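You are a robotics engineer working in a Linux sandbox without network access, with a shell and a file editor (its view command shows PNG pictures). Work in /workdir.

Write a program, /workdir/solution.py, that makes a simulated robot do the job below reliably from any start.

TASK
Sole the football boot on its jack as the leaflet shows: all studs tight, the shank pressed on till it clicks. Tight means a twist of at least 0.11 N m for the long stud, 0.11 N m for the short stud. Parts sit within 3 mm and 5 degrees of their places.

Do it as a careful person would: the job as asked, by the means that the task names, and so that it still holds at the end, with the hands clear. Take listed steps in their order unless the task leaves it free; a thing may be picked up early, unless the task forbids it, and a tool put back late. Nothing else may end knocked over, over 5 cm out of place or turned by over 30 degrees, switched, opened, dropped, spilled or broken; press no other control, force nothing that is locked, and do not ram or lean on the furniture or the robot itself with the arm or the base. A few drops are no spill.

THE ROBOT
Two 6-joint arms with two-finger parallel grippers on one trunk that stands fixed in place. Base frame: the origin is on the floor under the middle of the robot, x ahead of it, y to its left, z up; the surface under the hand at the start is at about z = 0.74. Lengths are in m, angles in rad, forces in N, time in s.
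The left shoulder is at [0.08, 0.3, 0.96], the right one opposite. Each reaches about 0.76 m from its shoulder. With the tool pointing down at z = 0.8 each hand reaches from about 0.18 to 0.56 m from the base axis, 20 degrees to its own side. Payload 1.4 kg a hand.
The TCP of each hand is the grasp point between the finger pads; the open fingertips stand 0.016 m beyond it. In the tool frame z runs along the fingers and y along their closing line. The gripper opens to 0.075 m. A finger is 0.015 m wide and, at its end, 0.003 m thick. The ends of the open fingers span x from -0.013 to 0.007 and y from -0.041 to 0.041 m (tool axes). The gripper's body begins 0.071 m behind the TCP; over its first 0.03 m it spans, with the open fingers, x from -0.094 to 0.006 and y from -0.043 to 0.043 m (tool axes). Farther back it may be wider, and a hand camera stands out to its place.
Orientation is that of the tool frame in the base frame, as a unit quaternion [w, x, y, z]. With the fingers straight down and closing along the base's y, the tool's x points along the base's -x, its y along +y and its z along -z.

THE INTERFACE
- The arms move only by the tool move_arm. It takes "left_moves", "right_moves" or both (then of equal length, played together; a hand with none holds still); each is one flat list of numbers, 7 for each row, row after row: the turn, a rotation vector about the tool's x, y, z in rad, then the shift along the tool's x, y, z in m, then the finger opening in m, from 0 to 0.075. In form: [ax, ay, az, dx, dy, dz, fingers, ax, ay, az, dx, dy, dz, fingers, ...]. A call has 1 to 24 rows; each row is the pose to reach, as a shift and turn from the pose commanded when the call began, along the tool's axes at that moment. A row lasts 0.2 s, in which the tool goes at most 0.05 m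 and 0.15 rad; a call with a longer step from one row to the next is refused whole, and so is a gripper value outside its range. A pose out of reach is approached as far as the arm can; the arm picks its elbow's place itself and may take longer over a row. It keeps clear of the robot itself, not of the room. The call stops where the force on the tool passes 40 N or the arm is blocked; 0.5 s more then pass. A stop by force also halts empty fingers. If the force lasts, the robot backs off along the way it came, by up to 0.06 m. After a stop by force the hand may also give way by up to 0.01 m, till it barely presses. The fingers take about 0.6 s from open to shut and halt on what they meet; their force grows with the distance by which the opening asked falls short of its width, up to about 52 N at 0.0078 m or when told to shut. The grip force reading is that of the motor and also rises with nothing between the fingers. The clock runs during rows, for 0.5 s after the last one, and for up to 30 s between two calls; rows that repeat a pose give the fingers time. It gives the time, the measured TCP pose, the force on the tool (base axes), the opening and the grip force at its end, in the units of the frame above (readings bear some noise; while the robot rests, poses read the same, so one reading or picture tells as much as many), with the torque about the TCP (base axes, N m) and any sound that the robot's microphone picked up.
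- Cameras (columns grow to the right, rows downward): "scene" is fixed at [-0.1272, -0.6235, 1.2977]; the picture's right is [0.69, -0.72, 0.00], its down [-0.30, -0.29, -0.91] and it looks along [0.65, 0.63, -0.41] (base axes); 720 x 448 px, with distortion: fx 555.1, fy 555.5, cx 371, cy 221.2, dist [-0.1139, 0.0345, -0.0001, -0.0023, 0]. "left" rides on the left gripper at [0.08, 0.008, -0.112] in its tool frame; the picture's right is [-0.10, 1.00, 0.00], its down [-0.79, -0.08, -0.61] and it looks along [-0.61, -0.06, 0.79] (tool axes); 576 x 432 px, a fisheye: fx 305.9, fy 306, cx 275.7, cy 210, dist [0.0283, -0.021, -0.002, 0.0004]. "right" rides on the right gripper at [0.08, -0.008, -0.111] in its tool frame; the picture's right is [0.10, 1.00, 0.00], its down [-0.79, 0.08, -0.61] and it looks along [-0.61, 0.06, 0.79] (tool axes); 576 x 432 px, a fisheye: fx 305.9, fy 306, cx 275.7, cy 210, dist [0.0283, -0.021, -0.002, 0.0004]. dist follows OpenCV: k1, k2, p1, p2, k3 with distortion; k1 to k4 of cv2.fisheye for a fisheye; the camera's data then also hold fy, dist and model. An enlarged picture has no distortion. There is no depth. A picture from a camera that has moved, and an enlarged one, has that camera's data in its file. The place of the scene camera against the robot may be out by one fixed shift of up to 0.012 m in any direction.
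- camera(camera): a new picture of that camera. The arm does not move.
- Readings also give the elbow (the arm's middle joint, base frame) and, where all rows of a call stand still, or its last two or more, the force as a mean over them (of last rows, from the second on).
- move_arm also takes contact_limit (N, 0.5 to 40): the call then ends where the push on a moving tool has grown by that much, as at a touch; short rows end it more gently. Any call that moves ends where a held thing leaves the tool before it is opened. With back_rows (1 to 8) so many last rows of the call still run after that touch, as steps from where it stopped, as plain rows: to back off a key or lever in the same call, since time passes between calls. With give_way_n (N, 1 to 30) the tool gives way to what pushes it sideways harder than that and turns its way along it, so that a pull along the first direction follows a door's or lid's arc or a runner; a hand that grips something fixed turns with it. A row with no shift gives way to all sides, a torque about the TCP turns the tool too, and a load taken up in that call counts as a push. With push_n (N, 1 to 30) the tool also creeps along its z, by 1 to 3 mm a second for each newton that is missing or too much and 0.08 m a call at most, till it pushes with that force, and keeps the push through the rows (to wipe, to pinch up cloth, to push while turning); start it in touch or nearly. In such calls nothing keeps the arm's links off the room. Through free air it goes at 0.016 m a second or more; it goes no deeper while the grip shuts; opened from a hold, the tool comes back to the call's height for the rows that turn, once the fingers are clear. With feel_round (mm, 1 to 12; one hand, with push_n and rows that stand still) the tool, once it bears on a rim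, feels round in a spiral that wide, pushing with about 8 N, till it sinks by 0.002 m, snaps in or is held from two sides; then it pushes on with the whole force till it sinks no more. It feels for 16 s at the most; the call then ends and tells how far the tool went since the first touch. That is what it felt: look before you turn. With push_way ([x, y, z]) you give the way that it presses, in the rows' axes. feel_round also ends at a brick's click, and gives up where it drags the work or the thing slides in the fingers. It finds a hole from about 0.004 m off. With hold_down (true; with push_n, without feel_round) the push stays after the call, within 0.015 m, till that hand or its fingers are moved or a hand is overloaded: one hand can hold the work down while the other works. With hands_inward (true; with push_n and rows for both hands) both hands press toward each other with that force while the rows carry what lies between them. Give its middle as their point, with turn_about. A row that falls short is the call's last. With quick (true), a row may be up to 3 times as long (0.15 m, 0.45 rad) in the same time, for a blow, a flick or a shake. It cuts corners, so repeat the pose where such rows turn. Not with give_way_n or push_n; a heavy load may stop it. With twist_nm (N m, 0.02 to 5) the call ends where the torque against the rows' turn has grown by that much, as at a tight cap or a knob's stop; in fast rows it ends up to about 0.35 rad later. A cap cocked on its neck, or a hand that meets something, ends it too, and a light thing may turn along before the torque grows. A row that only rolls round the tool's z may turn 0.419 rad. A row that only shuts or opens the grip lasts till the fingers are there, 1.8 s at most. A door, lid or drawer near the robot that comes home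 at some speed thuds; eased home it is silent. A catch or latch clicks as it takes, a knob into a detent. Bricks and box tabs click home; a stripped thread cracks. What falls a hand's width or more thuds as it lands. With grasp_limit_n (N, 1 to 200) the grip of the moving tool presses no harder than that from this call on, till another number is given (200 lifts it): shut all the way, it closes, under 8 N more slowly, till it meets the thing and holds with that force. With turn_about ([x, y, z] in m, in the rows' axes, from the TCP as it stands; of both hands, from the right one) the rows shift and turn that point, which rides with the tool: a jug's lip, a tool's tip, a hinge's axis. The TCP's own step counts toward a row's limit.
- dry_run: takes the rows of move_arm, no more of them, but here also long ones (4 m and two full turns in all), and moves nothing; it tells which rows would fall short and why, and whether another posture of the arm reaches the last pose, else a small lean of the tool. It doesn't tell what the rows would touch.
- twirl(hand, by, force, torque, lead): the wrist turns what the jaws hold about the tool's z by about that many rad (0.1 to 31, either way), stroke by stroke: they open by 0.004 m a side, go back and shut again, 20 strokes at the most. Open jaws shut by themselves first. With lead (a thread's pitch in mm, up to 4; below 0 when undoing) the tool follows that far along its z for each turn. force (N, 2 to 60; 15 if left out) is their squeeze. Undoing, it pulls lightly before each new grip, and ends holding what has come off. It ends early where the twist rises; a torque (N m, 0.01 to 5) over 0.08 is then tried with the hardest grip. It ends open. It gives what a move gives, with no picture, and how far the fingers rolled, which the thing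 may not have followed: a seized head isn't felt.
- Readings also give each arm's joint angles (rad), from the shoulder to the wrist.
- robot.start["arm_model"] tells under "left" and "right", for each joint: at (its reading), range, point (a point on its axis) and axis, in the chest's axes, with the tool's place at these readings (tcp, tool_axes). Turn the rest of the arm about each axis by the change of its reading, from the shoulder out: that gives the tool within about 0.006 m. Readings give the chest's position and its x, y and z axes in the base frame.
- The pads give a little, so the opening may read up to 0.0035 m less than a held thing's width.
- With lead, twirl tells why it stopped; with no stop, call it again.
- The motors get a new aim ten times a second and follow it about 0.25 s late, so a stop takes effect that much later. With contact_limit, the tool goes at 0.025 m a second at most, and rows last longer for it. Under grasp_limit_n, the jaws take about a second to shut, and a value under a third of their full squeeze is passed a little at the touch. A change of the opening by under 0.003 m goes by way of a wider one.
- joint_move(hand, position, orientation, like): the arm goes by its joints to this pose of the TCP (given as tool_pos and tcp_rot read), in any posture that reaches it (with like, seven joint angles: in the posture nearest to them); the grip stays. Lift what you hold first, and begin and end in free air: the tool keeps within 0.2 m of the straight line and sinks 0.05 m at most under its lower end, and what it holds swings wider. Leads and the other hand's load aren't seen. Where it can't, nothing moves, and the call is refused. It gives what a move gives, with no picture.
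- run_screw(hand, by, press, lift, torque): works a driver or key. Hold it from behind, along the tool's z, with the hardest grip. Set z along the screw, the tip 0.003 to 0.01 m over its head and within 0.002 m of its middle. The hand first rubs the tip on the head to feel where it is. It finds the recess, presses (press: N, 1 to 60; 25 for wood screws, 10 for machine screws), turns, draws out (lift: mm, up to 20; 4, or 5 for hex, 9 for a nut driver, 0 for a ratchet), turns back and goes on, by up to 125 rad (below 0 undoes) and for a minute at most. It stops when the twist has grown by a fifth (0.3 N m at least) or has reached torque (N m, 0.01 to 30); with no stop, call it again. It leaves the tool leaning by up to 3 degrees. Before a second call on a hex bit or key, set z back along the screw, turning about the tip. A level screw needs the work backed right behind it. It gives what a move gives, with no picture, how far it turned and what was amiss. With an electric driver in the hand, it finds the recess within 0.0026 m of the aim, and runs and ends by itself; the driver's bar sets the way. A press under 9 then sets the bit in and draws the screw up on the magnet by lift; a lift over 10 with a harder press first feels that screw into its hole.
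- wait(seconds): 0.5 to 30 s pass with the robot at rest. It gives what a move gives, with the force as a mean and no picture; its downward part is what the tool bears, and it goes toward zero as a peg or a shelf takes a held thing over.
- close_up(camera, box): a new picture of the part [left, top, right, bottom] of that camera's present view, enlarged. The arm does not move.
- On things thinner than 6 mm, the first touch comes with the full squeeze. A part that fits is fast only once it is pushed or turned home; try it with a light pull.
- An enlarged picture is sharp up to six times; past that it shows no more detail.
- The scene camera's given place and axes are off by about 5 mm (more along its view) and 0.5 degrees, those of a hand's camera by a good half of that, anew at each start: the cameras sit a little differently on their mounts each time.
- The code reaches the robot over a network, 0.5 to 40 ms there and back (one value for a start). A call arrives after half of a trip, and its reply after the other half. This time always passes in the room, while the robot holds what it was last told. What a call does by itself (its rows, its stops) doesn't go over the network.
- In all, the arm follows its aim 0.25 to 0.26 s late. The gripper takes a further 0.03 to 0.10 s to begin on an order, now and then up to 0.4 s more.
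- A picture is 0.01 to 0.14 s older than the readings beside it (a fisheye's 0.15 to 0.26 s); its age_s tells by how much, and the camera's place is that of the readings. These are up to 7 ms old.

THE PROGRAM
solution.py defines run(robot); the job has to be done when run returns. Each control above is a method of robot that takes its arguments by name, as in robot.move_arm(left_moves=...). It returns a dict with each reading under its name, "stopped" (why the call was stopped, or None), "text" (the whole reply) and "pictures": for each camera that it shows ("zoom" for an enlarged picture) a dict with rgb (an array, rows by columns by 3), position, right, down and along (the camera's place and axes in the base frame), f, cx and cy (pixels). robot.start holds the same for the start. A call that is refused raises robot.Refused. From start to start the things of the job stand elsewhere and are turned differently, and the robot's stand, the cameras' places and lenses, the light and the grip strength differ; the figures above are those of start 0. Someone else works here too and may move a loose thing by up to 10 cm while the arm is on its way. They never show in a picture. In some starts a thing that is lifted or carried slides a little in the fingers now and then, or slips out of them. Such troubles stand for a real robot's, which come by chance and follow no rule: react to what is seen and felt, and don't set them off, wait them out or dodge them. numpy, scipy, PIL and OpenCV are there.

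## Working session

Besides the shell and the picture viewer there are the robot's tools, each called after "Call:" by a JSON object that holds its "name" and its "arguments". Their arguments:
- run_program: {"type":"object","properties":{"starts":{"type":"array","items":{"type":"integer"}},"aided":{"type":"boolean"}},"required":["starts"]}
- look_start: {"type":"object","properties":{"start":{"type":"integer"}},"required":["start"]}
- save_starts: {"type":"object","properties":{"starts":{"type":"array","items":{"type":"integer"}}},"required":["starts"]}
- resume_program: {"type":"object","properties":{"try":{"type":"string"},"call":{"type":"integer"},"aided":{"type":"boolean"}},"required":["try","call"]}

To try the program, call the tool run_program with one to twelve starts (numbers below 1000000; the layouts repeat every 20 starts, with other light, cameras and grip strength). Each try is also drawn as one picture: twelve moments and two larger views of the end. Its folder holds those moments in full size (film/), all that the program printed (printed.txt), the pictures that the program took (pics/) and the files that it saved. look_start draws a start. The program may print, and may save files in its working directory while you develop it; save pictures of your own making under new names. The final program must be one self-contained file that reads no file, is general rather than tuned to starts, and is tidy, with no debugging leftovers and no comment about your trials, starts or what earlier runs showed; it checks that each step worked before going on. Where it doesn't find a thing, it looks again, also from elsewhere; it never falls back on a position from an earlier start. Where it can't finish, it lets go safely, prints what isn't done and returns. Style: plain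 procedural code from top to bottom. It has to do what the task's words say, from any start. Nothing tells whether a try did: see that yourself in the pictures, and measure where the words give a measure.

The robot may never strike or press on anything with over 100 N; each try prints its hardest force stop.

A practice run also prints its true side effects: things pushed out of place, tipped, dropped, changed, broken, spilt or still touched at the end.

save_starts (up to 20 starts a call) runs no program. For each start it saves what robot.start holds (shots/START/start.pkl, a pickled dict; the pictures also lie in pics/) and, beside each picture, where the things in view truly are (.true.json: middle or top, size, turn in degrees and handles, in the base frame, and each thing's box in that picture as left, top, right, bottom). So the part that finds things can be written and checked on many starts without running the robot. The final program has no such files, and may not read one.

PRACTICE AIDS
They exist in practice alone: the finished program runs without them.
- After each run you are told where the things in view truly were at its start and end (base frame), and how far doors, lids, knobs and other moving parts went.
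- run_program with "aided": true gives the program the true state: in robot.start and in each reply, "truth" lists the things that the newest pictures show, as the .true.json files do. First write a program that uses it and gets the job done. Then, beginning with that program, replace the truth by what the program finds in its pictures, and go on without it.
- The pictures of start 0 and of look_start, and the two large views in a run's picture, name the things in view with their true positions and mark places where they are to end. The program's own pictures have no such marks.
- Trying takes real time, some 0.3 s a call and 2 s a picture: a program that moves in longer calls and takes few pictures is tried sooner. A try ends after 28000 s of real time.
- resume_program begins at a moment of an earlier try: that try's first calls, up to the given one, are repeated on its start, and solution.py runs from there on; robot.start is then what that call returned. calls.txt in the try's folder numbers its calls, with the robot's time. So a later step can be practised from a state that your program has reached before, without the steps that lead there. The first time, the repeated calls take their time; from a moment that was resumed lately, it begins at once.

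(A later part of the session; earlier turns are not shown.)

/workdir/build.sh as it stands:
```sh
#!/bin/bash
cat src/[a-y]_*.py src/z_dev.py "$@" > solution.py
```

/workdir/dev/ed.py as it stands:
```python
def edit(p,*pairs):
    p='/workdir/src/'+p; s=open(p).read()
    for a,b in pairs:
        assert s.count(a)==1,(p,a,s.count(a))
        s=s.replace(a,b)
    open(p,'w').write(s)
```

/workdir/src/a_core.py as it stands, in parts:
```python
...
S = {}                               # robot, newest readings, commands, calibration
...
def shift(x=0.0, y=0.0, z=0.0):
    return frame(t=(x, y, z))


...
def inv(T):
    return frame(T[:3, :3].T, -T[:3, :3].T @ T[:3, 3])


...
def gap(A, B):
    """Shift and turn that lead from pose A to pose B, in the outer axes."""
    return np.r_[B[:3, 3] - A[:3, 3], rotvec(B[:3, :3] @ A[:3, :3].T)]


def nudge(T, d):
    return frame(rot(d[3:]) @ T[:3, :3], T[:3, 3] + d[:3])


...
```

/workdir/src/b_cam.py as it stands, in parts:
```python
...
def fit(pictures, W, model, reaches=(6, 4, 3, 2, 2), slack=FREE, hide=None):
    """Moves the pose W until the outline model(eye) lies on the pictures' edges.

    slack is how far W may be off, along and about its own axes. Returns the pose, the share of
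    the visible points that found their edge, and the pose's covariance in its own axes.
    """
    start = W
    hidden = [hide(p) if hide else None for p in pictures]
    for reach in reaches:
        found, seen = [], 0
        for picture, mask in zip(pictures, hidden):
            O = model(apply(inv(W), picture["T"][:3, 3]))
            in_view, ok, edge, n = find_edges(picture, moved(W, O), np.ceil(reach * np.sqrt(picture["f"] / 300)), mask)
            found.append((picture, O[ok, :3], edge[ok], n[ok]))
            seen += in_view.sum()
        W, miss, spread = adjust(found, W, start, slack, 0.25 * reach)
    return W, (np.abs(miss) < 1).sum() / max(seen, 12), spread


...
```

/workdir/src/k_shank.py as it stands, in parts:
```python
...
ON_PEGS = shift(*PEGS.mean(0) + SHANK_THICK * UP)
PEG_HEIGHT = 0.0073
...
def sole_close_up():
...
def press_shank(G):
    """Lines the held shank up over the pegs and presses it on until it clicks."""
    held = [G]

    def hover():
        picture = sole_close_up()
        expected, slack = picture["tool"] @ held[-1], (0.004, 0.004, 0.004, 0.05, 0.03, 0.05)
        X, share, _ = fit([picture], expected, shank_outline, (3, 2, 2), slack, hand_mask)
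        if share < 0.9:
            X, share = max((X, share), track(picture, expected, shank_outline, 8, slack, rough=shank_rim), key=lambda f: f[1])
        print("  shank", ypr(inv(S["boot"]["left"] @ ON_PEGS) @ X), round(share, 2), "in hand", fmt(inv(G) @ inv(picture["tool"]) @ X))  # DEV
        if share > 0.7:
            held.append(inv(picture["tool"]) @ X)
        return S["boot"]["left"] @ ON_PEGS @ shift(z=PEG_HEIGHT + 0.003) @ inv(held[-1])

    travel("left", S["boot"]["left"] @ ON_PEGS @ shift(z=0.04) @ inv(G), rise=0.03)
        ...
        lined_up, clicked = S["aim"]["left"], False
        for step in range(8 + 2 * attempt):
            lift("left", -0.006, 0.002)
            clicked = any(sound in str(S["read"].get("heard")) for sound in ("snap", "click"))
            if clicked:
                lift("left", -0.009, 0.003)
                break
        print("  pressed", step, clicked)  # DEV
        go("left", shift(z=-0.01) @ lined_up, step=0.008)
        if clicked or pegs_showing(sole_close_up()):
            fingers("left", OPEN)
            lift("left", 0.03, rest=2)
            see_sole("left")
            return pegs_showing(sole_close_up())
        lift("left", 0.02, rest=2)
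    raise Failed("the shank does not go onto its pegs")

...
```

View /workdir/dev/m1.png

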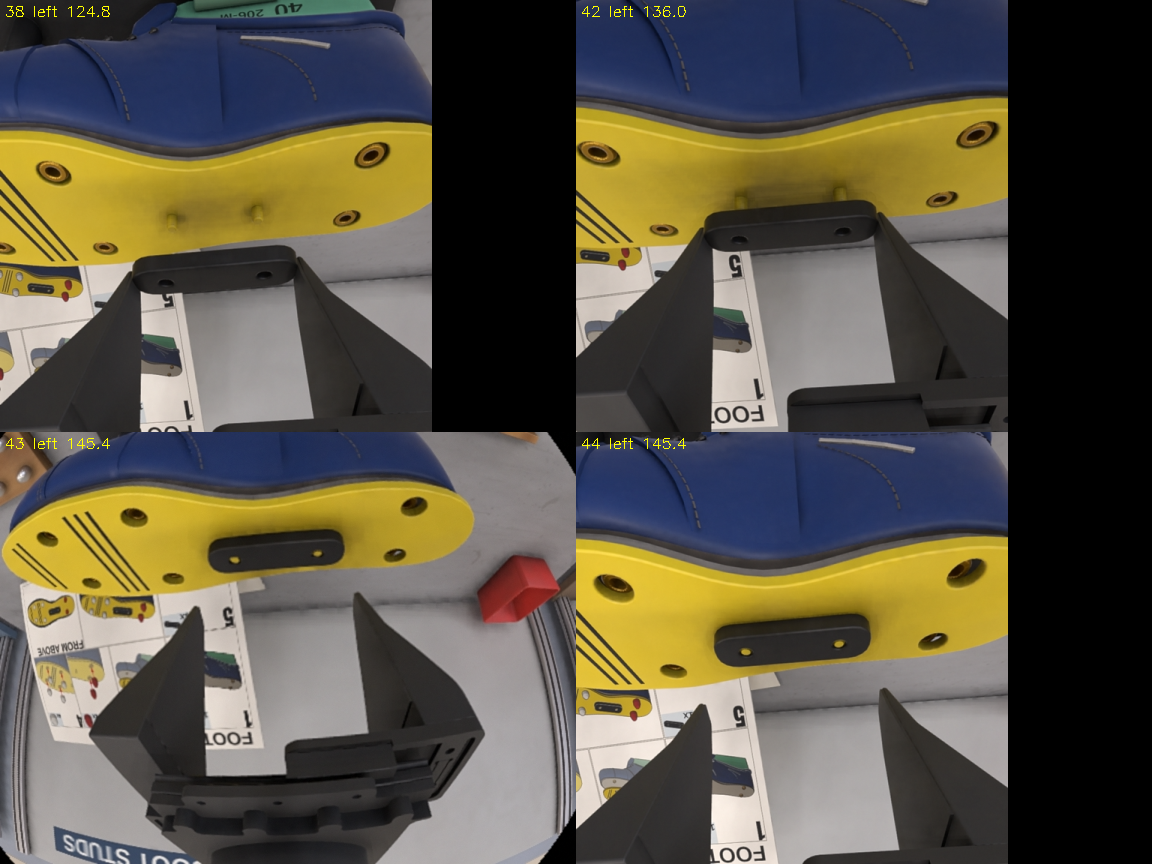

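```bash
cd /workdir/dev; cat > /tmp/e.py <<'EOF'
from ed import edit
edit('k_shank.py',("""    held = [G]

    def hover():
        picture = sole_close_up()
        expected, slack = picture["tool"] @ held[-1], (0.004, 0.004, 0.004, 0.05, 0.03, 0.05)
""","""    seen = []

    def held():
        return nudge(G, np.median(seen[-3:], axis=0)) if seen else G

    def hover():
        picture = sole_close_up()
        expected, slack = picture["tool"] @ held(), (0.004, 0.004, 0.004, 0.05, 0.03, 0.05)
"""),("""            held.append(inv(picture["tool"]) @ X)
        return S["boot"]["left"] @ ON_PEGS @ shift(z=PEG_HEIGHT + 0.003) @ inv(held[-1])
""","""            seen.append(gap(G, inv(picture["tool"]) @ X))
        return S["boot"]["left"] @ ON_PEGS @ shift(z=PEG_HEIGHT + 0.003) @ inv(held())
"""),("""shift(z=-0.01) @ lined_up""","""shift(z=-0.013) @ lined_up"""))
EOF
PYTHONPATH=. python /tmp/e.py; cd ..; ./build.sh; cp -r src old/src_d
```

```text
(no output)
```

Call:
{"name": "run_program", "arguments": {"starts": [41,45,48,52]}}

```text
start 41: the program ran to its end; ended at 1183 s after 574 calls; force stops 0; side effects: none; picture: runs/033_start41/film.png
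truly, at the start (base frame, m): sole plate middle [0.463, 0.355, 0.761], turned 0.0 degrees; long stud middle [0.485, -0.196, 0.76], turned -88.0 degrees; long stud middle [0.537, -0.244, 0.76], turned -88.0 degrees; short stud middle [0.483, -0.146, 0.758], turned -88.0 degrees; short stud middle [0.487, -0.246, 0.758], turned -88.0 degrees; short stud middle [0.533, -0.144, 0.758], turned -88.0 degrees; short stud middle [0.535, -0.194, 0.758], turned -88.0 degrees; shank middle [0.63, -0.087, 0.744], turned -96.0 degrees; plate rest middle [0.46, 0.358, 0.747], turned 0.0 degrees; stud holder middle [0.51, -0.195, 0.747], turned -88.0 degrees; football boot middle [0.538, 0.087, 0.833], turned -90.0 degrees; leaflet middle [0.803, -0.137, 0.873], turned -82.0 degrees
truly, at the end (base frame, m): sole plate middle [0.537, 0.086, 0.909], turned -91.0 degrees; long stud middle [0.561, 0.185, 0.915], turned -84.0 degrees; long stud middle [0.521, 0.185, 0.915], turned -75.0 degrees; short stud middle [0.566, 0.052, 0.913], turned -117.0 degrees; short stud middle [0.556, -0.003, 0.913], turned -134.0 degrees; short stud middle [0.508, -0.003, 0.913], turned -139.0 degrees; short stud middle [0.51, 0.053, 0.913], turned -91.0 degrees; shank middle [0.545, 0.116, 0.913], turned -91.0 degrees; plate rest middle [0.46, 0.358, 0.747], turned 0.0 degrees; stud holder middle [0.499, -0.191, 0.747], turned -92.0 degrees; football boot middle [0.537, 0.087, 0.833], turned -91.0 degrees
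d 89 [  7.1  -8.6   0.6 -17.9  -4.    2. ]
   end -21 [  3.8   0.1   1.6   3.4 -42.6  -7.5]
   end 89 [ 1.6 -0.6 -0.1 -3.8  7.9  3.8]
   end 89 [ 2.5 -1.8  0.9  1.   2.5 -5.8]
   end 89 [ 0.7 -0.7  0.2  2.5 -2.3  1.2]
   end 89 [ 0.2  0.7 -0.8 -2.4  1.6 -0.9]
 twists [0.06, 0.09, 0.04, 0.07, 0.1, 0.03, 0.09, 0.08, 0.09, 0.08, 0.1, 0.03, 0.04, 0.04, 0.03, 0.09, 0.06, 0.05, 0.11, 0.54, 0.52] turned 2255 range 89 -21 strokes 21
== checkpoint home5 call 520 t 1103.4 real 2290
== checkpoint doneshortstuds call 520 t 1103.4 real 2290
 locate shank_outline [635.6 -91.6 746.2] yaw 80.6 tilt [1.  0.2] 0.84 1.0 0.0029652222166860255
 shank right [635.6 -91.6 746.2] yaw 80.6 tilt [1.  0.2] [(0, -30, 42), (0, -20, 42), (0, -10, 48), (0, -40, 42)]
   miss [ -4.7   4.6 -42.3  11.4   6.   11.9]
   miss [  0.4   4.5 -13.1  -0.9  -1.6   3.6]
   miss [ -1.5  -0.1 -14.6   0.3   7.5   2.2]
   miss [ 0.5  1.5  0.1 -0.6  0.8  0.2]
== checkpoint shankright call 533 t 1120.4 real 2319
 spot [380. 120. 748.] yaw 30.0 tilt [0. 0.] 1
 locate shank_outline [382.3 133.  740.7] yaw 34.7 tilt [ 0.6 -0.5] 0.86 0.95 0.0018334513549502411
 shank left [382.3 133.  740.7] yaw 34.7 tilt [ 0.6 -0.5] [(-90, 0, 30), (0, -20, 30), (0, -20, 35), (-90, 0, 35)]
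   miss [  2.8  -3.7 -30.   16.1  52.3  -8.9]
   miss [-0.8 -2.6 -4.3  6.8  4.4  4.9]
   miss [ 1.  -0.   0.8  0.5  1.2 -8.2]
  down [ 0.5  0.2  0.1 -0.3  3.8 -8.8]
  on closing [-0.7 -1.1  1. ] [-0.23  0.06 -0.16] 0.0684
== checkpoint shankleft call 554 t 1155.2 real 2372
  shank [-0.6 -3.3 28.8] yaw -1.0 tilt [-0.6  1.2] 1.0 in hand [0.1 1.  1.5] [ 0.28 -0.32 -0.81]
   miss [  2.2  -0.5 -19.   11.9 -20.1  18.3]
  shank [1.5 1.1 9.9] yaw -0.7 tilt [-0.5  1. ] 0.9 in hand [0.1 0.8 1.6] [-0.1  -0.46 -0.98]
   miss [ -1.2   1.6   0.3   9.6 -15.6  12.1]
  shank [ 0.6 -0.8  9.2] yaw 0.1 tilt [ 0.2 -0.4] 0.9 in hand [0.1 0.8 1.6] [ 0.26 -0.35 -0.87]
   miss [ 0.8  0.8  0.8 -4.3  7.1 -2.9]
  shank [-0.3  0.4 10.8] yaw -0.1 tilt [-0.1 -0.1] 0.97 in hand [0.1 1.  1.5] [ 0.4  -0.4  -1.01]
   miss [-0.2 -0.3 -0.9  2.5 -0.6  1.4]
== checkpoint pegs call 563 t 1167.4 real 2400
l t=1171.6 err [-1.  -1.8  4.3] lag [ -1  -4  26 -27  10   0] F [2.8, -1.6, 3.0] T [0.23, 0.24, 0.13] w 0.0684 59.4 heard: snap
  pressed 2 True
  pegs [np.float64(1.0), np.float64(1.0), np.float64(0.0), np.float64(0.0), np.float64(0.0)]
== checkpoint doneshank call 572 t 1177.0 real 2423
The plate lies on the boot, all studs are tight, and the shank has clicked on.
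real time 2429

start 45: the program ran to its end; ended at 1206 s after 601 calls; force stops 0; side effects: none; picture: runs/033_start45/film.png
truly, at the start (base frame, m): sole plate middle [0.529, 0.346, 0.761], turned 13.0 degrees; long stud middle [0.453, -0.208, 0.76], turned -86.0 degrees; long stud middle [0.506, -0.254, 0.76], turned -86.0 degrees; short stud middle [0.449, -0.158, 0.758], turned -86.0 degrees; short stud middle [0.456, -0.258, 0.758], turned -86.0 degrees; short stud middle [0.499, -0.155, 0.758], turned -86.0 degrees; short stud middle [0.503, -0.205, 0.758], turned -86.0 degrees; shank middle [0.589, -0.135, 0.744], turned -62.0 degrees; stud holder middle [0.478, -0.206, 0.747], turned -86.0 degrees; plate rest middle [0.525, 0.348, 0.747], turned 13.0 degrees; football boot middle [0.538, 0.087, 0.833], turned -90.0 degrees; leaflet middle [0.757, -0.232, 0.873], turned -92.0 degrees
truly, at the end (base frame, m): sole plate middle [0.536, 0.087, 0.909], turned -90.0 degrees; long stud middle [0.561, 0.185, 0.915], turned -59.0 degrees; long stud middle [0.521, 0.185, 0.915], turned -56.0 degrees; short stud middle [0.566, 0.053, 0.913], turned -98.0 degrees; short stud middle [0.508, -0.003, 0.913], turned -52.0 degrees; short stud middle [0.556, -0.003, 0.913], turned -119.0 degrees; short stud middle [0.51, 0.053, 0.913], turned -77.0 degrees; shank middle [0.544, 0.117, 0.913], turned -90.0 degrees; plate rest middle [0.525, 0.348, 0.747], turned 13.0 degrees; stud holder middle [0.468, -0.202, 0.747], turned -88.0 degrees; football boot middle [0.537, 0.087, 0.833], turned -91.0 degrees; leaflet middle [0.757, -0.232, 0.873], turned -92.0 degrees
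kes 24
== checkpoint home5 call 540 t 1117.7 real 2210
== checkpoint doneshortstuds call 540 t 1117.7 real 2210
 locate shank_outline [ 588.3 -134.2  748.1] yaw 113.8 tilt [-0.6 -0.9] 0.81 1.0 0.0011549258226812775
 shank right [ 588.3 -134.2  748.1] yaw 113.8 tilt [-0.6 -0.9] [(-90, 0, 30), (-90, 0, 35), (-90, 0, 42), (-90, 0, 48)]
   miss [ -5.4  -1.5 -30.8  19.2  30.5  35.9]
   miss [-0.8  0.2 -6.2 -9.   8.2 -7.8]
   miss [-0.3 -1.1  0.2 -4.7  6.7  3.3]
   miss [ 0.8  0.6  1.5 -4.1 -2.  -9.9]
  down [ 1.4  0.3  1.7 -1.9 -5.5 -7.8]
  on closing [ 0.7 -0.2 -0.6] [-0.38 -0.29  0.45] 0.0689
== checkpoint shankright call 554 t 1136.4 real 2240
 spot [380. 120. 748.] yaw -75.0 tilt [0. 0.] 0.8579033807772689
 locate shank_outline [386.4 104.1 755.4] yaw 109.0 tilt [-1.5  0.6] 0.87 0.98 0.0021273748177666084
 shank left [386.4 104.1 755.4] yaw 109.0 tilt [-1.5  0.6] [(-90, 0, 30), (180, 0, 30), (180, 0, 35), (180, 0, 42)]
   miss [ -7.4   7.  -33.3 -16.5  33.   -5.9]
   miss [-4.7  2.3 -6.1 -1.1 11.2 -3.8]
   miss [-0.8 -0.  -4.9 -6.3  0.6 -8.7]
   miss [ 0.7  0.3 -0.3  7.9 -0.2  6.1]
  down [ 0.1  0.3  1.   7.9 -0.2  6.1]
  on closing [-0.   0.3  0.5] [ 0.15  0.38 -0.45] 0.0686
== checkpoint shankleft call 577 t 1173.5 real 2293
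  shank [11.6  2.4 56.3] yaw 0.1 tilt [-0.1 -3.5] 0.93 in hand [-0.   0.4  1.2] [0.53 0.34 0.32]
   miss [  0.1  10.8 -45.8   3.1  60.6  -2.5]
  shank [-4.3  3.3 11.2] yaw 0.3 tilt [0.6 0.9] 0.92 in hand [-0.   0.2  1.3] [0.56 0.44 0.45]
   miss [ -3.9  -4.1  -0.8 -11.6 -15.   -7. ]
  shank [-0.9 -1.2 13.1] yaw -0.1 tilt [-0.1 -0.1] 0.93 in hand [-0.   0.3  1.3] [0.57 0.41 0.44]
   miss [ 1.1 -0.9 -2.5  1.3  2.9  0. ]
  shank [ 0.7 -0.4 12.6] yaw 0.2 tilt [0.2 0.1] 0.94 in hand [-0.   0.2  1.3] [0.48 0.48 0.56]
   miss [ 0.3  0.7 -1.9 -3.7 -1.3 -1. ]
  shank [ 0.3 -0.  13.1] yaw 0.0 tilt [0.1 0. ] 0.93 in hand [-0.   0.2  1.3] [0.55 0.47 0.53]
   miss [-0.1  0.3 -2.6 -1.8  0.5 -1.9]
  shank [-0.4  0.4 10. ] yaw 0.0 tilt [-0.3  0. ] 0.92 in hand [-0.   0.2  1.3] [0.49 0.47 0.49]
   miss [-0.4 -0.3  0.4  4.1  0.9 -3.2]
== checkpoint pegs call 590 t 1191.0 real 2331
l t=1195.0 err [ 3.3 -1.5  9.4] lag [-3  8 17 -3 -7  1] F [2.9, -1.6, 4.4] T [0.22, 0.19, 0.11] w 0.0686 50.8 heard: snap
  pressed 2 True
  pegs [np.float64(1.0), np.float64(1.0), np.float64(0.0), np.float64(0.0), np.float64(0.0)]
== checkpoint doneshank call 599 t 1200.4 real 2358
The plate lies on the boot, all studs are tight, and the shank has clicked on.
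real time 2363

start 48: the program ran to its end; ended at 913 s after 455 calls; force stops 0; side effects: fb stud5 on the floor; picture: runs/033_start48/film.png
truly, at the start (base frame, m): sole plate middle [0.659, 0.344, 0.761], turned -14.0 degrees; long stud middle [0.449, -0.215, 0.76], turned -113.0 degrees; long stud middle [0.475, -0.28, 0.76], turned -113.0 degrees; short stud middle [0.468, -0.169, 0.758], turned -113.0 degrees; short stud middle [0.429, -0.261, 0.758], turned -113.0 degrees; short stud middle [0.514, -0.188, 0.758], turned -113.0 degrees; short stud middle [0.495, -0.234, 0.758], turned -113.0 degrees; shank middle [0.605, -0.177, 0.744], turned -88.0 degrees; stud holder middle [0.472, -0.225, 0.747], turned -113.0 degrees; football boot middle [0.538, 0.087, 0.833], turned -90.0 degrees; plate rest middle [0.656, 0.347, 0.747], turned -14.0 degrees; leaflet middle [0.763, -0.297, 0.873], turned -96.0 degrees
truly, at the end (base frame, m): sole plate middle [0.537, 0.086, 0.909], turned -90.0 degrees; long stud middle [0.561, 0.184, 0.915], turned -154.0 degrees; long stud middle [0.521, 0.185, 0.915], turned -49.0 degrees; short stud middle [0.566, 0.052, 0.913], turned -95.0 degrees; short stud middle [0.417, -0.256, 0.758], turned -108.0 degrees; short stud middle [0.51, 0.053, 0.913], turned -124.0 degrees; short stud middle [0.222, -0.144, 0.009], turned -89.0 degrees; shank middle [0.605, -0.177, 0.744], turned -88.0 degrees; stud holder middle [0.454, -0.216, 0.747], turned -107.0 degrees; football boot middle [0.537, 0.086, 0.833], turned -91.0 degrees; plate rest middle [0.656, 0.347, 0.747], turned -14.0 degrees; leaflet middle [0.763, -0.297, 0.873], turned -96.0 degrees
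 13. ]
   miss [ -2.   -2.6   2.4  -2.4 -19.8  -7.1]
   miss [ 1.   0.6  2.  10.9 -5.  -1.2]
   miss [-0.8  0.2  0.6  3.2  1.5 -4.6]
  bore right [-0.4  0.4  0. ] [-0.  0.  0.] 1.0
  spigot [ 0.  -0.1] [0.  1.5] [0.44 0.26]
  stud [0.3 0.4 3.9] yaw 63.4 tilt [-0.1 -0.2] place [0.  0.1 0.8] 0.0159
== checkpoint in3 call 379 t 737.3 real 1464
  spigot [-0.1] [0.] [0.42]
  sole share right 0.4961832061068702
 locate plate_outline [538.5  97.7 924. ] yaw -89.4 tilt [-4.  -1.8] 0.57 0.86 0.00010197466882785808
   end 87 [ 6.6 -2.1 -2.3  8.6  1.9 -3.9]
   end -11 [-2.9  1.4 -7.2 -5.9 39.5 -8.7]
  sole share right 0.4708029197080292
 locate plate_outline [539.5  97.9 924.7] yaw -89.4 tilt [-4.1 -1.8] 0.58 0.87 0.00010837923674584461
   end 87 [-1.  -1.2 -5.9 -6.5 14.6  4.2]
   end -11 [-1.9  0.6  0.9  7.1  2.9 -1.2]
   end 87 [  0.8   0.5  -3.4 -21.3  35.5  -3.9]
  sole share right 0.34108527131782945
 locate plate_outline [554.2 238.8 919.1] yaw -82.6 tilt [ 4.6 -0.3] 0.38 0.22 0.0021915255849647925
   end 87 [ -0.7  -1.5   1.9   9.8 -17.3  -5.6]
   end 87 [  3.    1.9   1.   12.1 -19.2   0.6]
   end -11 [ 2.4 -1.3  0.7 -3.4  0.6 -1. ]
   end 87 [  0.1  -0.7   2.8   3.2 -12.4   2.5]
   end 87 [ 0.2 -0.9 -4.2 -8.1 13.1  3.3]
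   end -11 [-0.4 -0.8 -1.7 -1.2  2.   4.1]
   end 87 [-0.5  0.7 -1.8 -4.9  2.7 -1.6]
 twists [0.08, 0.06, 0.04, 0.1, 0.09, 0.04, 0.04, 0.0, 0.09, 0.03, 0.03, 0.07, 0.01, 0.03, -0.03, 0.05, 0.1, 0.04, 0.07, 0.06, 0.07, 0.25, 0.22] turned 2205 range 87 -11 strokes 26
== checkpoint home3 call 432 t 876.8 real 1747
 locate holder_outline [ 468.4 -209.5  760. ] yaw 75.2 tilt [-2.9 -0.4] 0.83 1.0 0.0005520170242510738
 stock [('silver', [0.493, -0.216]), ('silver', [0.431, -0.251])]
   miss [  0.3  -8.7 -44.5  50.   44.3  71.6]
   miss [ -7.    3.9 -11.  -54.1 -25.6 -74.5]
   miss [ 4.6  0.6 -9.6  5.5 13.3 -7.8]
   miss [ -1.5  -0.6 -12.9   3.1   3.7   0.5]
   miss [ 0.5 -0.5 -0.4 -5.2 -2.5 -0.8]
  on closing [-2.1  1.3 -0.3] [ 0.27  0.46 -0.43] 0.0139
   miss [ -3.8  -1.7 -26.5 -19.    8.    1.4]
r t=904.7 err [ 1.6 -3.1 -6.2] lag [  4 -19  19 -18  -6   5] F [-2.2, -1.8, -0.6] T [0.0, -0.03, 0.03] w 0.0 44.5 heard: thud stopped in row 8 (right hand): the held thing left the tool; the commanded pose is now the measured one
Not done: short studs, shank (a part has slipped out of the right hand).
l t=908.1 err [-1.  -1.2  2.2] lag [ -5   4   5 -10  -5  -6] F [0.7, 0.7, -0.4] T [-0.02, -0.01, -0.01] w 0.0744 0.0 heard: thud, thud, thud
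real time 1803

start 52: the program ran to its end; ended at 117 s after 82 calls; force stops 0; side effects: none; picture: runs/033_start52/film.png
truly, at the start (base frame, m): sole plate middle [0.645, 0.351, 0.761], turned -23.0 degrees; long stud middle [0.345, -0.089, 0.76], turned -98.0 degrees; long stud middle [0.388, -0.145, 0.76], turned -98.0 degrees; short stud middle [0.352, -0.04, 0.758], turned -98.0 degrees; short stud middle [0.339, -0.139, 0.758], turned -98.0 degrees; short stud middle [0.401, -0.046, 0.758], turned -98.0 degrees; short stud middle [0.395, -0.096, 0.758], turned -98.0 degrees; shank middle [0.567, -0.17, 0.744], turned -83.0 degrees; football boot middle [0.538, 0.087, 0.833], turned -90.0 degrees; stud holder middle [0.37, -0.093, 0.747], turned -98.0 degrees; plate rest middle [0.643, 0.355, 0.747], turned -23.0 degrees; leaflet middle [0.764, -0.298, 0.873], turned -90.0 degrees
truly, at the end (base frame, m): sole plate middle [0.538, 0.087, 0.909], turned -90.0 degrees; long stud middle [0.344, -0.086, 0.76], turned -98.0 degrees; long stud middle [0.388, 0.238, 0.749], turned -108.0 degrees; short stud middle [0.351, -0.037, 0.758], turned -97.0 degrees; short stud middle [0.337, -0.136, 0.758], turned -98.0 degrees; short stud middle [0.4, -0.043, 0.758], turned -98.0 degrees; short stud middle [0.393, -0.093, 0.758], turned -98.0 degrees; shank middle [0.567, -0.17, 0.744], turned -83.0 degrees; football boot middle [0.538, 0.087, 0.833], turned -90.0 degrees; stud holder middle [0.369, -0.09, 0.747], turned -98.0 degrees; plate rest middle [0.643, 0.355, 0.747], turned -23.0 degrees; leaflet middle [0.764, -0.298, 0.873], turned -90.0 degrees
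] 0.66 0.62 0.0009834420780959275
   miss [ -9.2   5.7 -43.   31.4 -23.6   5.4]
   miss [ -8.6  -6.  -13.3   0.9  13.8  -2. ]
   miss [  1.4  -0.8 -11.7  -1.4  -2.8   1.9]
   miss [-2.7 -1.6 -1.4 -2.   0.3  2.9]
   miss [-1.2  0.1  1.1  0.2  1.9  1.9]
  on closing [-0.2 -0.3  0. ] [ 0.01  0.12 -0.14] 0.057
== checkpoint plateheld call 32 t 36.1 real 71
 plate on boot [ 1.6 12.8 50.5] [-0.13  0.85 -0.52] 0.92
   miss [ -7.9   0.8 -43.4 -15.9  -1.8   7.2]
 plate on boot [5.8 4.7 7.4] [-0.66  0.47 -0.53] 0.94
   miss [ -5.3   6.1   0.6  -9.5 -11.1   8.6]
 plate on boot [ 0.9  1.8 11.3] [ 0.35 -0.24  0.03] 0.94
   miss [-1.4  0.8 -2.4  4.4  6.  -0.2]
 plate on boot [ 0.5  0.1 13.8] [ 0.67  0.16 -0.2 ] 0.95
   miss [ 0.5  0.4 -5.  -3.  11.8  2.8]
 plate on boot [-0.   0.3  8.7] [-0.26 -0.1   0.13] 0.94
   miss [-0.3 -0.1  0.3  1.9 -4.7 -1.9]
 plate on boot [0.4 0.5 0.7] [ 0.05 -0.16  0.09] 0.94
 plate on boot [0.5 0.5 0.8] [ 0.04 -0.14  0.09] 0.96
== checkpoint donesoleplate call 48 t 57.5 real 116
 locate holder_outline [385.8 -79.  758.3] yaw 79.1 tilt [-4.1  1.4] 0.79 0.99 0.0005711740536391251
 stock [('red', [0.401, -0.133]), ('silver', [0.41, -0.084]), ('silver', [0.42, -0.035]), ('silver', [0.352, -0.123]), ('red', [0.361, -0.074]), ('silver', [0.371, -0.025])]
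 locate holder_outline [ 370.6 -132.2  767.3] yaw 80.9 tilt [-3.7  3.9] 0.61 0.99 0.0006148249917271158
 stock [('red', [0.387, -0.185]), ('silver', [0.395, -0.136]), ('silver', [0.403, -0.087]), ('silver', [0.338, -0.178]), ('red', [0.346, -0.128]), ('silver', [0.354, -0.079])]
   miss [ -8.2  10.8 -39.5 -13.1  -5.9  -0.2]
   miss [  2.6   6.5 -10.1  -7.8  27.2  -8.3]
   miss [ -1.6   2.2 -13.6   0.4  -8.4  -5.1]
   miss [ 0.6 -0.2  1.7  6.6 -3.   8.6]
   miss [ 1.5  0.  -1.3 -1.7 -0.1  8.6]
  on closing [-0.   0.1  0.3] [-0.02 -0.13  0.11] 0.0156
  sole share right 0.16666666666666666
 locate plate_outline [632.5 178.1 934.6] yaw -102.9 tilt [ 2. -0.] 0.38 0.18 0.001741029866403788
  sole share right 0.2440944881889764
 locate plate_outline [582.1 291.4 955.9] yaw 79.0 tilt [3.5 2.5] 0.47 0.25 0.0030813809880276813
Not done: long studs, short studs, shank (the right camera does not find the boot).
r t=113.3 err [164.7 398.5  17.9] lag [  -300 -12174  24188 -12042    683    831] F [-5.6, -4.1, -5.1] T [-0.04, 0.05, 0.01] w 0.0751 0.1 right hand out of reach, approached as far as the arm can: row 1 (row 1: the arm can't take that pose from this posture; short by 0.004 m and 0.0 rad)
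real time 212
```

```bash
cd /workdir; cat runs/033_start48/printed.txt | cut -c1-220 | grep -v "^   end" | sed -n '14,200p'
```

```text
   miss [ -8.3  -5.2 -36.4 -17.4  31.3  -3.2]
 plate on boot [ 1.5 -0.4  6. ] [-0.55 -0.48 -0.44] 0.93
   miss [ 0.1  1.5  3.4  8.7 -9.6  7.4]
 plate on boot [-0.8 -0.5  8.8] [ 0.11  0.24 -0.02] 0.94
   miss [ 0.5 -0.7 -0.  -4.1  2.   0.5]
 plate on boot [ 0.5 -0.3  0.8] [ 0.51 -0.16 -0.05] 0.93
 plate on boot [ 0.5 -0.3  0.5] [-0.03 -0.09 -0.09] 0.98
== checkpoint donesoleplate call 40 t 48.4 real 99
 locate holder_outline [ 483.5 -214.5  761.6] yaw 68.7 tilt [-2.8 -0.9] 0.66 1.0 0.0005226289365318638
 stock [('red', [0.489, -0.27]), ('silver', [0.507, -0.224]), ('silver', [0.525, -0.177]), ('silver', [0.442, -0.252]), ('red', [0.46, -0.205]), ('silver', [0.478, -0.159])]
 locate holder_outline [ 473.  -229.8  748.9] yaw 67.8 tilt [ 0.3 -0.5] 0.79 0.9 0.0005846770104576577
 stock [('red', [0.477, -0.286]), ('silver', [0.496, -0.239]), ('silver', [0.515, -0.193]), ('silver', [0.431, -0.267]), ('red', [0.45, -0.22]), ('silver', [0.469, -0.174])]
   miss [  0.9   1.8 -38.8  -7.5  15.3 -11.2]
   miss [ -0.6   2.7 -12.7   6.6  -5.2  -2. ]
   miss [  0.7  -1.4  -2.2  -8.1   0.2 -17.6]
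   miss [ 1.1 -0.6 -1.  -5.7 -2.4 -7.2]
  on closing [-1.  -0.2  1.6] [-0.03  0.28 -0.3 ] 0.0162
   miss [  4.1   3.4 -21.5   4.3  -7.1   7.6]
   miss [-1.5  0.8 -3.  -6.4  4.9 -6. ]
   miss [-0.2 -1.1  0.5 -2.   3.5 -0.2]
  bore left [ 0.4 -0.1  0. ] [-0.  0.  0.] 1.0
  spigot [ 0.4 -0.7] [1.2 0. ] [0.18 0.39]
  stud [2.9 0.7 2.7] yaw 11.9 tilt [-0.4 -0.4] place [-0.8 -0.5  0.6] 0.0157
== checkpoint in0 call 71 t 98.4 real 195
  spigot [0.6] [0.2] [0.11]
   miss [  0.4   1.8 -17.4  -0.1 -20.3   5.3]
   miss [  0.5   0.7 -10.6  -3.8  17.2  -7.2]
   miss [-0.2  0.1  0.5  1.9  7.8  1.4]
  bore left [ 0.4 -0.3  0. ] [-0.  0. -0.] 1.0
  close share right 0.04477611940298507
  spigot [1.8 0.9] [ 0.2 -0.2] [0.22 0.38]
  stud [ 3.  -1.   3.7] yaw 11.9 tilt [-1.   0.4] place [ 0.6 -1.7  0. ] 0.0159
   miss [ 2.6  0.1 -1.8 -3.7 -8.3  2.7]
   miss [-1.   0.5 -7.1  4.7 13.6  4.8]
   miss [ 0.9  1.1 -0.3  2.5 -2.2 -3.2]
  bore left [ 0.8 -0.4  0. ] [-0.  0. -0.] 0.97
  spigot [0.3 1.9] [2. 2.] [0.21 0.25]
  stud [2.  0.1 5.9] yaw 12.0 tilt [-1.2  0.3] place [ 1.9 -0.   2. ] 0.0159
   miss [ 0.5 -0.7 -1.1  0.9 -7.8  4.4]
   miss [-1.9  1.7 -7.2  3.   5.3 -4.9]
   miss [-0.3 -0.  -0.  -5.1 -0.8  0.2]
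  bore left [ 0.8 -0.4  0. ] [-0.  0. -0.] 1.0
  spigot [0.2 1. ] [1.5 1. ] [0.21 0.22]
  stud [1.7 0.1 6.1] yaw 12.1 tilt [-1.4  0. ] place [ 1.  -0.   1.2] 0.0159
== checkpoint in0 call 111 t 150.6 real 322
  spigot [-1.] [1.2] [0.11]
   miss [ -1.3  -0.8 -25.6  -2.8  -5.2   1. ]
   miss [ 1.3 -0.3 -2.7  0.3  3.3  7. ]
   miss [ 0.3  0.2  0.2  6.2 -3.1  0.3]
  bore left [ 0.8 -0.2  0. ] [-0.  0. -0.] 1.0
  close share right 0.0547945205479452
  spigot [0.5 1.2] [1.5 0.5] [0.23 0.24]
  stud [ 2.1 -0.1  6. ] yaw 12.7 tilt [-2.3  0.3] place [ 1.2 -0.3  1. ] 0.0159
== checkpoint in0 call 129 t 178.0 real 383
  spigot [-1.] [1.2] [0.12]
 twists [0.05, 0.04, 0.04, 0.09, 0.06, 0.05, 0.1, 0.08, 0.08, 0.11, 0.06, 0.06, 0.06, 0.06, 0.09, 0.06, 0.04, 0.05, 0.09, 0.33, 0.36] turned 2255 range 42 -68 strokes 21
== checkpoint home0 call 168 t 303.6 real 647
 locate holder_outline [ 480.5 -217.4  759.6] yaw 68.5 tilt [-3.2  0.4] 0.78 1.0 0.0005111984385258938
 stock [('red', [0.485, -0.273]), ('silver', [0.504, -0.227]), ('silver', [0.522, -0.18]), ('silver', [0.439, -0.255]), ('silver', [0.476, -0.162])]
   miss [ -9.8  -2.4 -38.6  -2.1   4.4 -11. ]
   miss [ -1.   -2.2 -11.9   5.7   3.1  -1.2]
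   miss [-1.7 -0.1 -1.5 -3.3  0.7 -1.6]
   miss [-0.5  0.1  1.6  1.9 -0.4 -3.5]
   miss [-0.   0.1 -0.4 -1.1  2.8  1.7]
  on closing [ 0.2 -0.1 -0.1] [-0.18  0.05  0.  ] 0.0159
   miss [-10.5   0.6 -27.1  -4.5  -5.4   9.6]
   miss [ 1.5 -5.3  0.   3.6  2.8 -6.9]
   miss [-0.4  0.3  2.  -1.2 -3.6 -2.9]
   miss [ 0.5 -0.2  0.1 -0.7  4.6  5.4]
  bore right [-0.5  0.4 -0. ] [-0.  0. -0.] 1.0
  spigot [-7.2 -0.9] [1.5 3. ] [0.   0.37]
  stud [ 1.2  0.2 -0.2] yaw 38.4 tilt [-0.3 -0.1] place None 0.0159
   miss [  4.1  -0.3 -38.4   0.9 -10.3  -5.1]
   miss [ -3.1   0.3 -14.4   6.5   9.8   6.1]
   miss [ 0.8 -1.1  0.5  3.8  5.   4.9]
  on closing [ 0.4 -0.1  0.4] [-0.17 -0.14 -0.06] 0.0157
   miss [  3.    5.1 -20.7  -3.6 -10.3   8.6]
   miss [ -0.7  -2.2  -6.6 -10.1  11.9  -5.3]
   miss [ 0.6  0.8 -0.4  0.9  5.7  2.3]
  bore left [0.2 0.3 0. ] [-0.  0.  0.] 0.94
  spigot [0.1 0. ] [0.  0.2] [0.29 0.39]
  stud [-0.2 -0.3  4.3] yaw 10.9 tilt [-0.2  0.1] place [-0.  -0.1  0.1] 0.0157
== checkpoint in1 call 226 t 386.9 real 805
  spigot [0.2] [0.] [0.13]
 twists [0.06, 0.08, 0.06, 0.05, 0.06, 0.08, 0.04, 0.05, 0.04, 0.05, 0.06, 0.06, 0.03, 0.05, 0.08, 0.05, 0.08, 0.01, 0.11, 0.38, 0.45] turned 2255 range 41 -69 strokes 21
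== checkpoint home1 call 265 t 508.9 real 1027
== checkpoint donelongstuds call 265 t 508.9 real 1027
 locate holder_outline [ 470.4 -228.1  749.5] yaw 66.7 tilt [ 0.4 -0.6] 0.85 0.96 0.0005533048524284346
 stock [('silver', [0.493, -0.238]), ('silver', [0.513, -0.192]), ('silver', [0.428, -0.264]), ('silver', [0.467, -0.172])]
   miss [  5.3  -1.8 -39.7 -10.   -6.7   9.8]
   miss [ -2.   -1.8 -12.4   7.5  10.8   7.4]
   miss [-1.3 -1.4 -2.1 -0.5  1.4  0.6]
   miss [-0.7  1.  -2.1  5.1  4.  -0.7]
   miss [-0.5  0.8  0.2  5.3  8.2  4.7]
 locate holder_outline [ 462.4 -220.5  750. ] yaw 73.2 tilt [ 0.1 -0.7] 0.83 0.93 0.0005198233063954133
 stock [('silver', [0.486, -0.228]), ('silver', [0.501, -0.18]), ('silver', [0.424, -0.261]), ('silver', [0.453, -0.165])]
   miss [  3.1  -1.  -43.4   2.5   1.2   8.3]
   miss [ -2.8   5.1 -10.8  -0.5  18.  -19.7]
   miss [ -0.2   0.  -13.2  -0.4  -1.6   1.8]
   miss [ 1.5 -0.3  1.1 -0.2  3.3  1.8]
  on closing [ 0.3  0.2 -0. ] [-0.04 -0.16  0.18] 0.0158
   miss [ -0.6   0.4 -24.1   5.3  -1.3   6.9]
   miss [  2.1   1.9   4.1  -0.2 -12.5  -1.4]
   miss [-0.1  1.1  0.6  1.7  4.8 -5.2]
  bore left [-0.3  0.2 -0. ] [0. 0. 0.] 0.94
  spigot [0.1 0.1] [0. 0.] [0.32 0.42]
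  stud [ 2.8 -0.3  3.1] yaw -0.9 tilt [-0.8  0.2] place [ 0.1 -0.1  0. ] 0.0159
== checkpoint in2 call 307 t 567.7 real 1135
  spigot [0.1] [-0.2] [0.2]
 twists [0.06, 0.09, 0.06, 0.08, 0.09, 0.04, 0.09, 0.07, 0.04, 0.06, 0.05, 0.08, -0.02, 0.1, 0.07, 0.04, 0.03, 0.05, 0.07, 0.06, 0.06, 0.1, 0.24, 0.49] turned 2162 range 20 -72 strokes 24
== checkpoint home2 call 349 t 695.4 real 1381
 locate holder_outline [ 468.5 -206.8  759.6] yaw 75.1 tilt [-3. -0.] 0.8 1.0 0.0005146649817812469
 stock [('silver', [0.493, -0.213]), ('silver', [0.506, -0.165]), ('silver', [0.432, -0.249])]
   miss [ -5.9  -0.4 -38.9  -6.3  -2.1  -6.7]
   miss [ -1.3  -4.5 -12.9  -3.   -5.1  -9.9]
   miss [  0.8   1.3 -10.7   2.3   0.3   3.9]
   miss [-0.9 -1.3 -1.2 -6.2 -2.3 -2.4]
  on closing [ 1.   0.4 -0.3] [ 0.18 -0.25 -0.01] 0.016
   miss [ -0.2   9.9 -19.6  18.1  22.3  13. ]
   miss [ -2.   -2.6   2.4  -2.4 -19.8  -7.1]
   miss [ 1.   0.6  2.  10.9 -5.  -1.2]
   miss [-0.8  0.2  0.6  3.2  1.5 -4.6]
  bore right [-0.4  0.4  0. ] [-0.  0.  0.] 1.0
  spigot [ 0.  -0.1] [0.  1.5] [0.44 0.26]
  stud [0.3 0.4 3.9] yaw 63.4 tilt [-0.1 -0.2] place [0.  0.1 0.8] 0.0159
== checkpoint in3 call 379 t 737.3 real 1464
  spigot [-0.1] [0.] [0.42]
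  sole share right 0.4961832061068702
 locate plate_outline [538.5  97.7 924. ] yaw -89.4 tilt [-4.  -1.8] 0.57 0.86 0.00010197466882785808
  sole share right 0.4708029197080292
 locate plate_outline [539.5  97.9 924.7] yaw -89.4 tilt [-4.1 -1.8] 0.58 0.87 0.00010837923674584461
  sole share right 0.34108527131782945
 locate plate_outline [554.2 238.8 919.1] yaw -82.6 tilt [ 4.6 -0.3] 0.38 0.22 0.0021915255849647925
 twists [0.08, 0.06, 0.04, 0.1, 0.09, 0.04, 0.04, 0.0, 0.09, 0.03, 0.03, 0.07, 0.01, 0.03, -0.03, 0.05, 0.1, 0.04, 0.07, 0.06, 0.07, 0.25, 0.22] turned 2205 range 87 -11 strokes 26
== checkpoint home3 call 432 t 876.8 real 1747
 locate holder_outline [ 468.4 -209.5  760. ] yaw 75.2 tilt [-2.9 -0.4] 0.83 1.0 0.0005520170242510738
 stock [('silver', [0.493, -0.216]), ('silver', [0.431, -0.251])]
   miss [  0.3  -8.7 -44.5  50.   44.3  71.6]
   miss [ -7.    3.9 -11.  -54.1 -25.6 -74.5]
   miss [ 4.6  0.6 -9.6  5.5 13.3 -7.8]
   miss [ -1.5  -0.6 -12.9   3.1   3.7   0.5]
   miss [ 0.5 -0.5 -0.4 -5.2 -2.5 -0.8]
  on closing [-2.1  1.3 -0.3] [ 0.27  0.46 -0.43] 0.0139
   miss [ -3.8  -1.7 -26.5 -19.    8.    1.4]
r t=904.7 err [ 1.6 -3.1 -6.2] lag [  4 -19  19 -18  -6   5] F [-2.2, -1.8, -0.6] T [0.0, -0.03, 0.03] w 0.0 44.5 heard: thud stopped in row 8 (right hand): the held thing left the tool; the commanded pose is now the mea
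Not done: short studs, shank (a part has slipped out of the right hand).
l t=908.1 err [-1.  -1.2  2.2] lag [ -5   4   5 -10  -5  -6] F [0.7, 0.7, -0.4] T [-0.02, -0.01, -0.01] w 0.0744 0.0 heard: thud, thud, thud
real time 1803
```

```bash
cd /workdir/dev; python ls.py 033_start52 | tail -14; python ls.py 033_start48 | tail -14; cat pk.py ls.py
```

```text
19 right zoom t=49.6 w 0.057 0.0751 [ 461.   16. 1018.]
20 right zoom t=52.5 w 0.057 0.0751 [ 461.   16. 1018.]
21 right zoom t=54.5 w 0.057 0.0751 [ 461.   16. 1018.]
22 right zoom t=57.5 w 0.0752 0.0751 [ 461.   16. 1018.]
23 right fish t=64.4 w 0.0752 0.0751 [ 389. -170.  897.]
24 left fish t=70.5 w 0.0752 0.0751 [351. -35. 902.]
25 left fish t=73.1 w 0.0382 0.0751 [ 384. -178.  834.]
26 left fish t=75.7 w 0.0382 0.0751 [ 375. -170.  805.]
27 left fish t=78.6 w 0.0382 0.0751 [ 378. -165.  809.]
28 left fish t=81.2 w 0.0382 0.0751 [ 376. -162.  794.]
29 left fish t=84.0 w 0.0382 0.0751 [ 375. -162.  796.]
30 left fish t=85.3 w 0.0156 0.0751 [ 375. -162.  796.]
31 right fish t=95.0 w 0.0156 0.0751 [ 531.   73. 1038.]
32 right fish t=95.0 w 0.0156 0.0751 [ 528.   72. 1020.]
151 right fish t=818.5 w 0.0744 0.0381 [500.  67. 940.]
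152 right fish t=821.4 w 0.0744 0.0381 [516.  60. 940.]
153 right fish t=849.0 w 0.0744 0.0377 [515.  59. 943.]
154 right fish t=851.8 w 0.0744 0.0377 [504.  66. 942.]
155 right fish t=854.7 w 0.0744 0.0377 [516.  58. 942.]
156 right fish t=879.9 w 0.0744 0.0746 [ 416. -217.  905.]
157 right fish t=882.3 w 0.0744 0.0376 [ 487. -215.  825.]
158 right fish t=885.0 w 0.0744 0.0376 [ 490. -225.  792.]
159 right fish t=887.8 w 0.0744 0.0376 [ 481. -222.  791.]
160 right fish t=890.6 w 0.0744 0.0376 [ 486. -220.  794.]
161 right fish t=893.3 w 0.0744 0.0376 [ 485. -221.  781.]
162 right fish t=894.5 w 0.0744 0.0139 [ 486. -220.  782.]
163 left fish t=902.4 w 0.0744 0.0136 [471.  98. 983.]
164 right fish t=902.4 w 0.0744 0.0136 [560.   5. 981.]
from L import *
L=load(sys.argv[1]); idx=eval('np.r_[%s]'%sys.argv[2]); cols=int(sys.argv[3]) if len(sys.argv)>3 else 3; sc=float(sys.argv[4]) if len(sys.argv)>4 else .8
ims=[]
for i in idx:
    im=L[i]['rgb'][:,:,::-1]
    if im.shape[:2]!=(432,576): im=cv2.resize(im,None,fx=432/im.shape[0],fy=432/im.shape[0],interpolation=cv2.INTER_AREA)
    ims.append(im)
mont(ims,'/workdir/dev/m1.png',cols,sc,labels=['%d %s %.1f'%(i,L[i]['camera'],L[i]['read']['time_s']) for i in idx])
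from L import *
LOG=load(sys.argv[1])
for i,p in enumerate(LOG):
    c=p['camera']; r=p['read']
    print(i,c,'zoom' if p.get('model')!='fisheye' else 'fish','t=%.1f'%r['time_s'],'w',r['left_gripper_width'],r['right_gripper_width'],np.round(p['tool'][:3,3]*1000) if 'tool' in p else '')
```

```bash
cd /workdir/dev; python pk.py 033_start48 156:165 3 0.9; cp m1.png m2.png; python pk.py 033_start52 24,30,31,32 2 1.0
```

```text
(no output)
```

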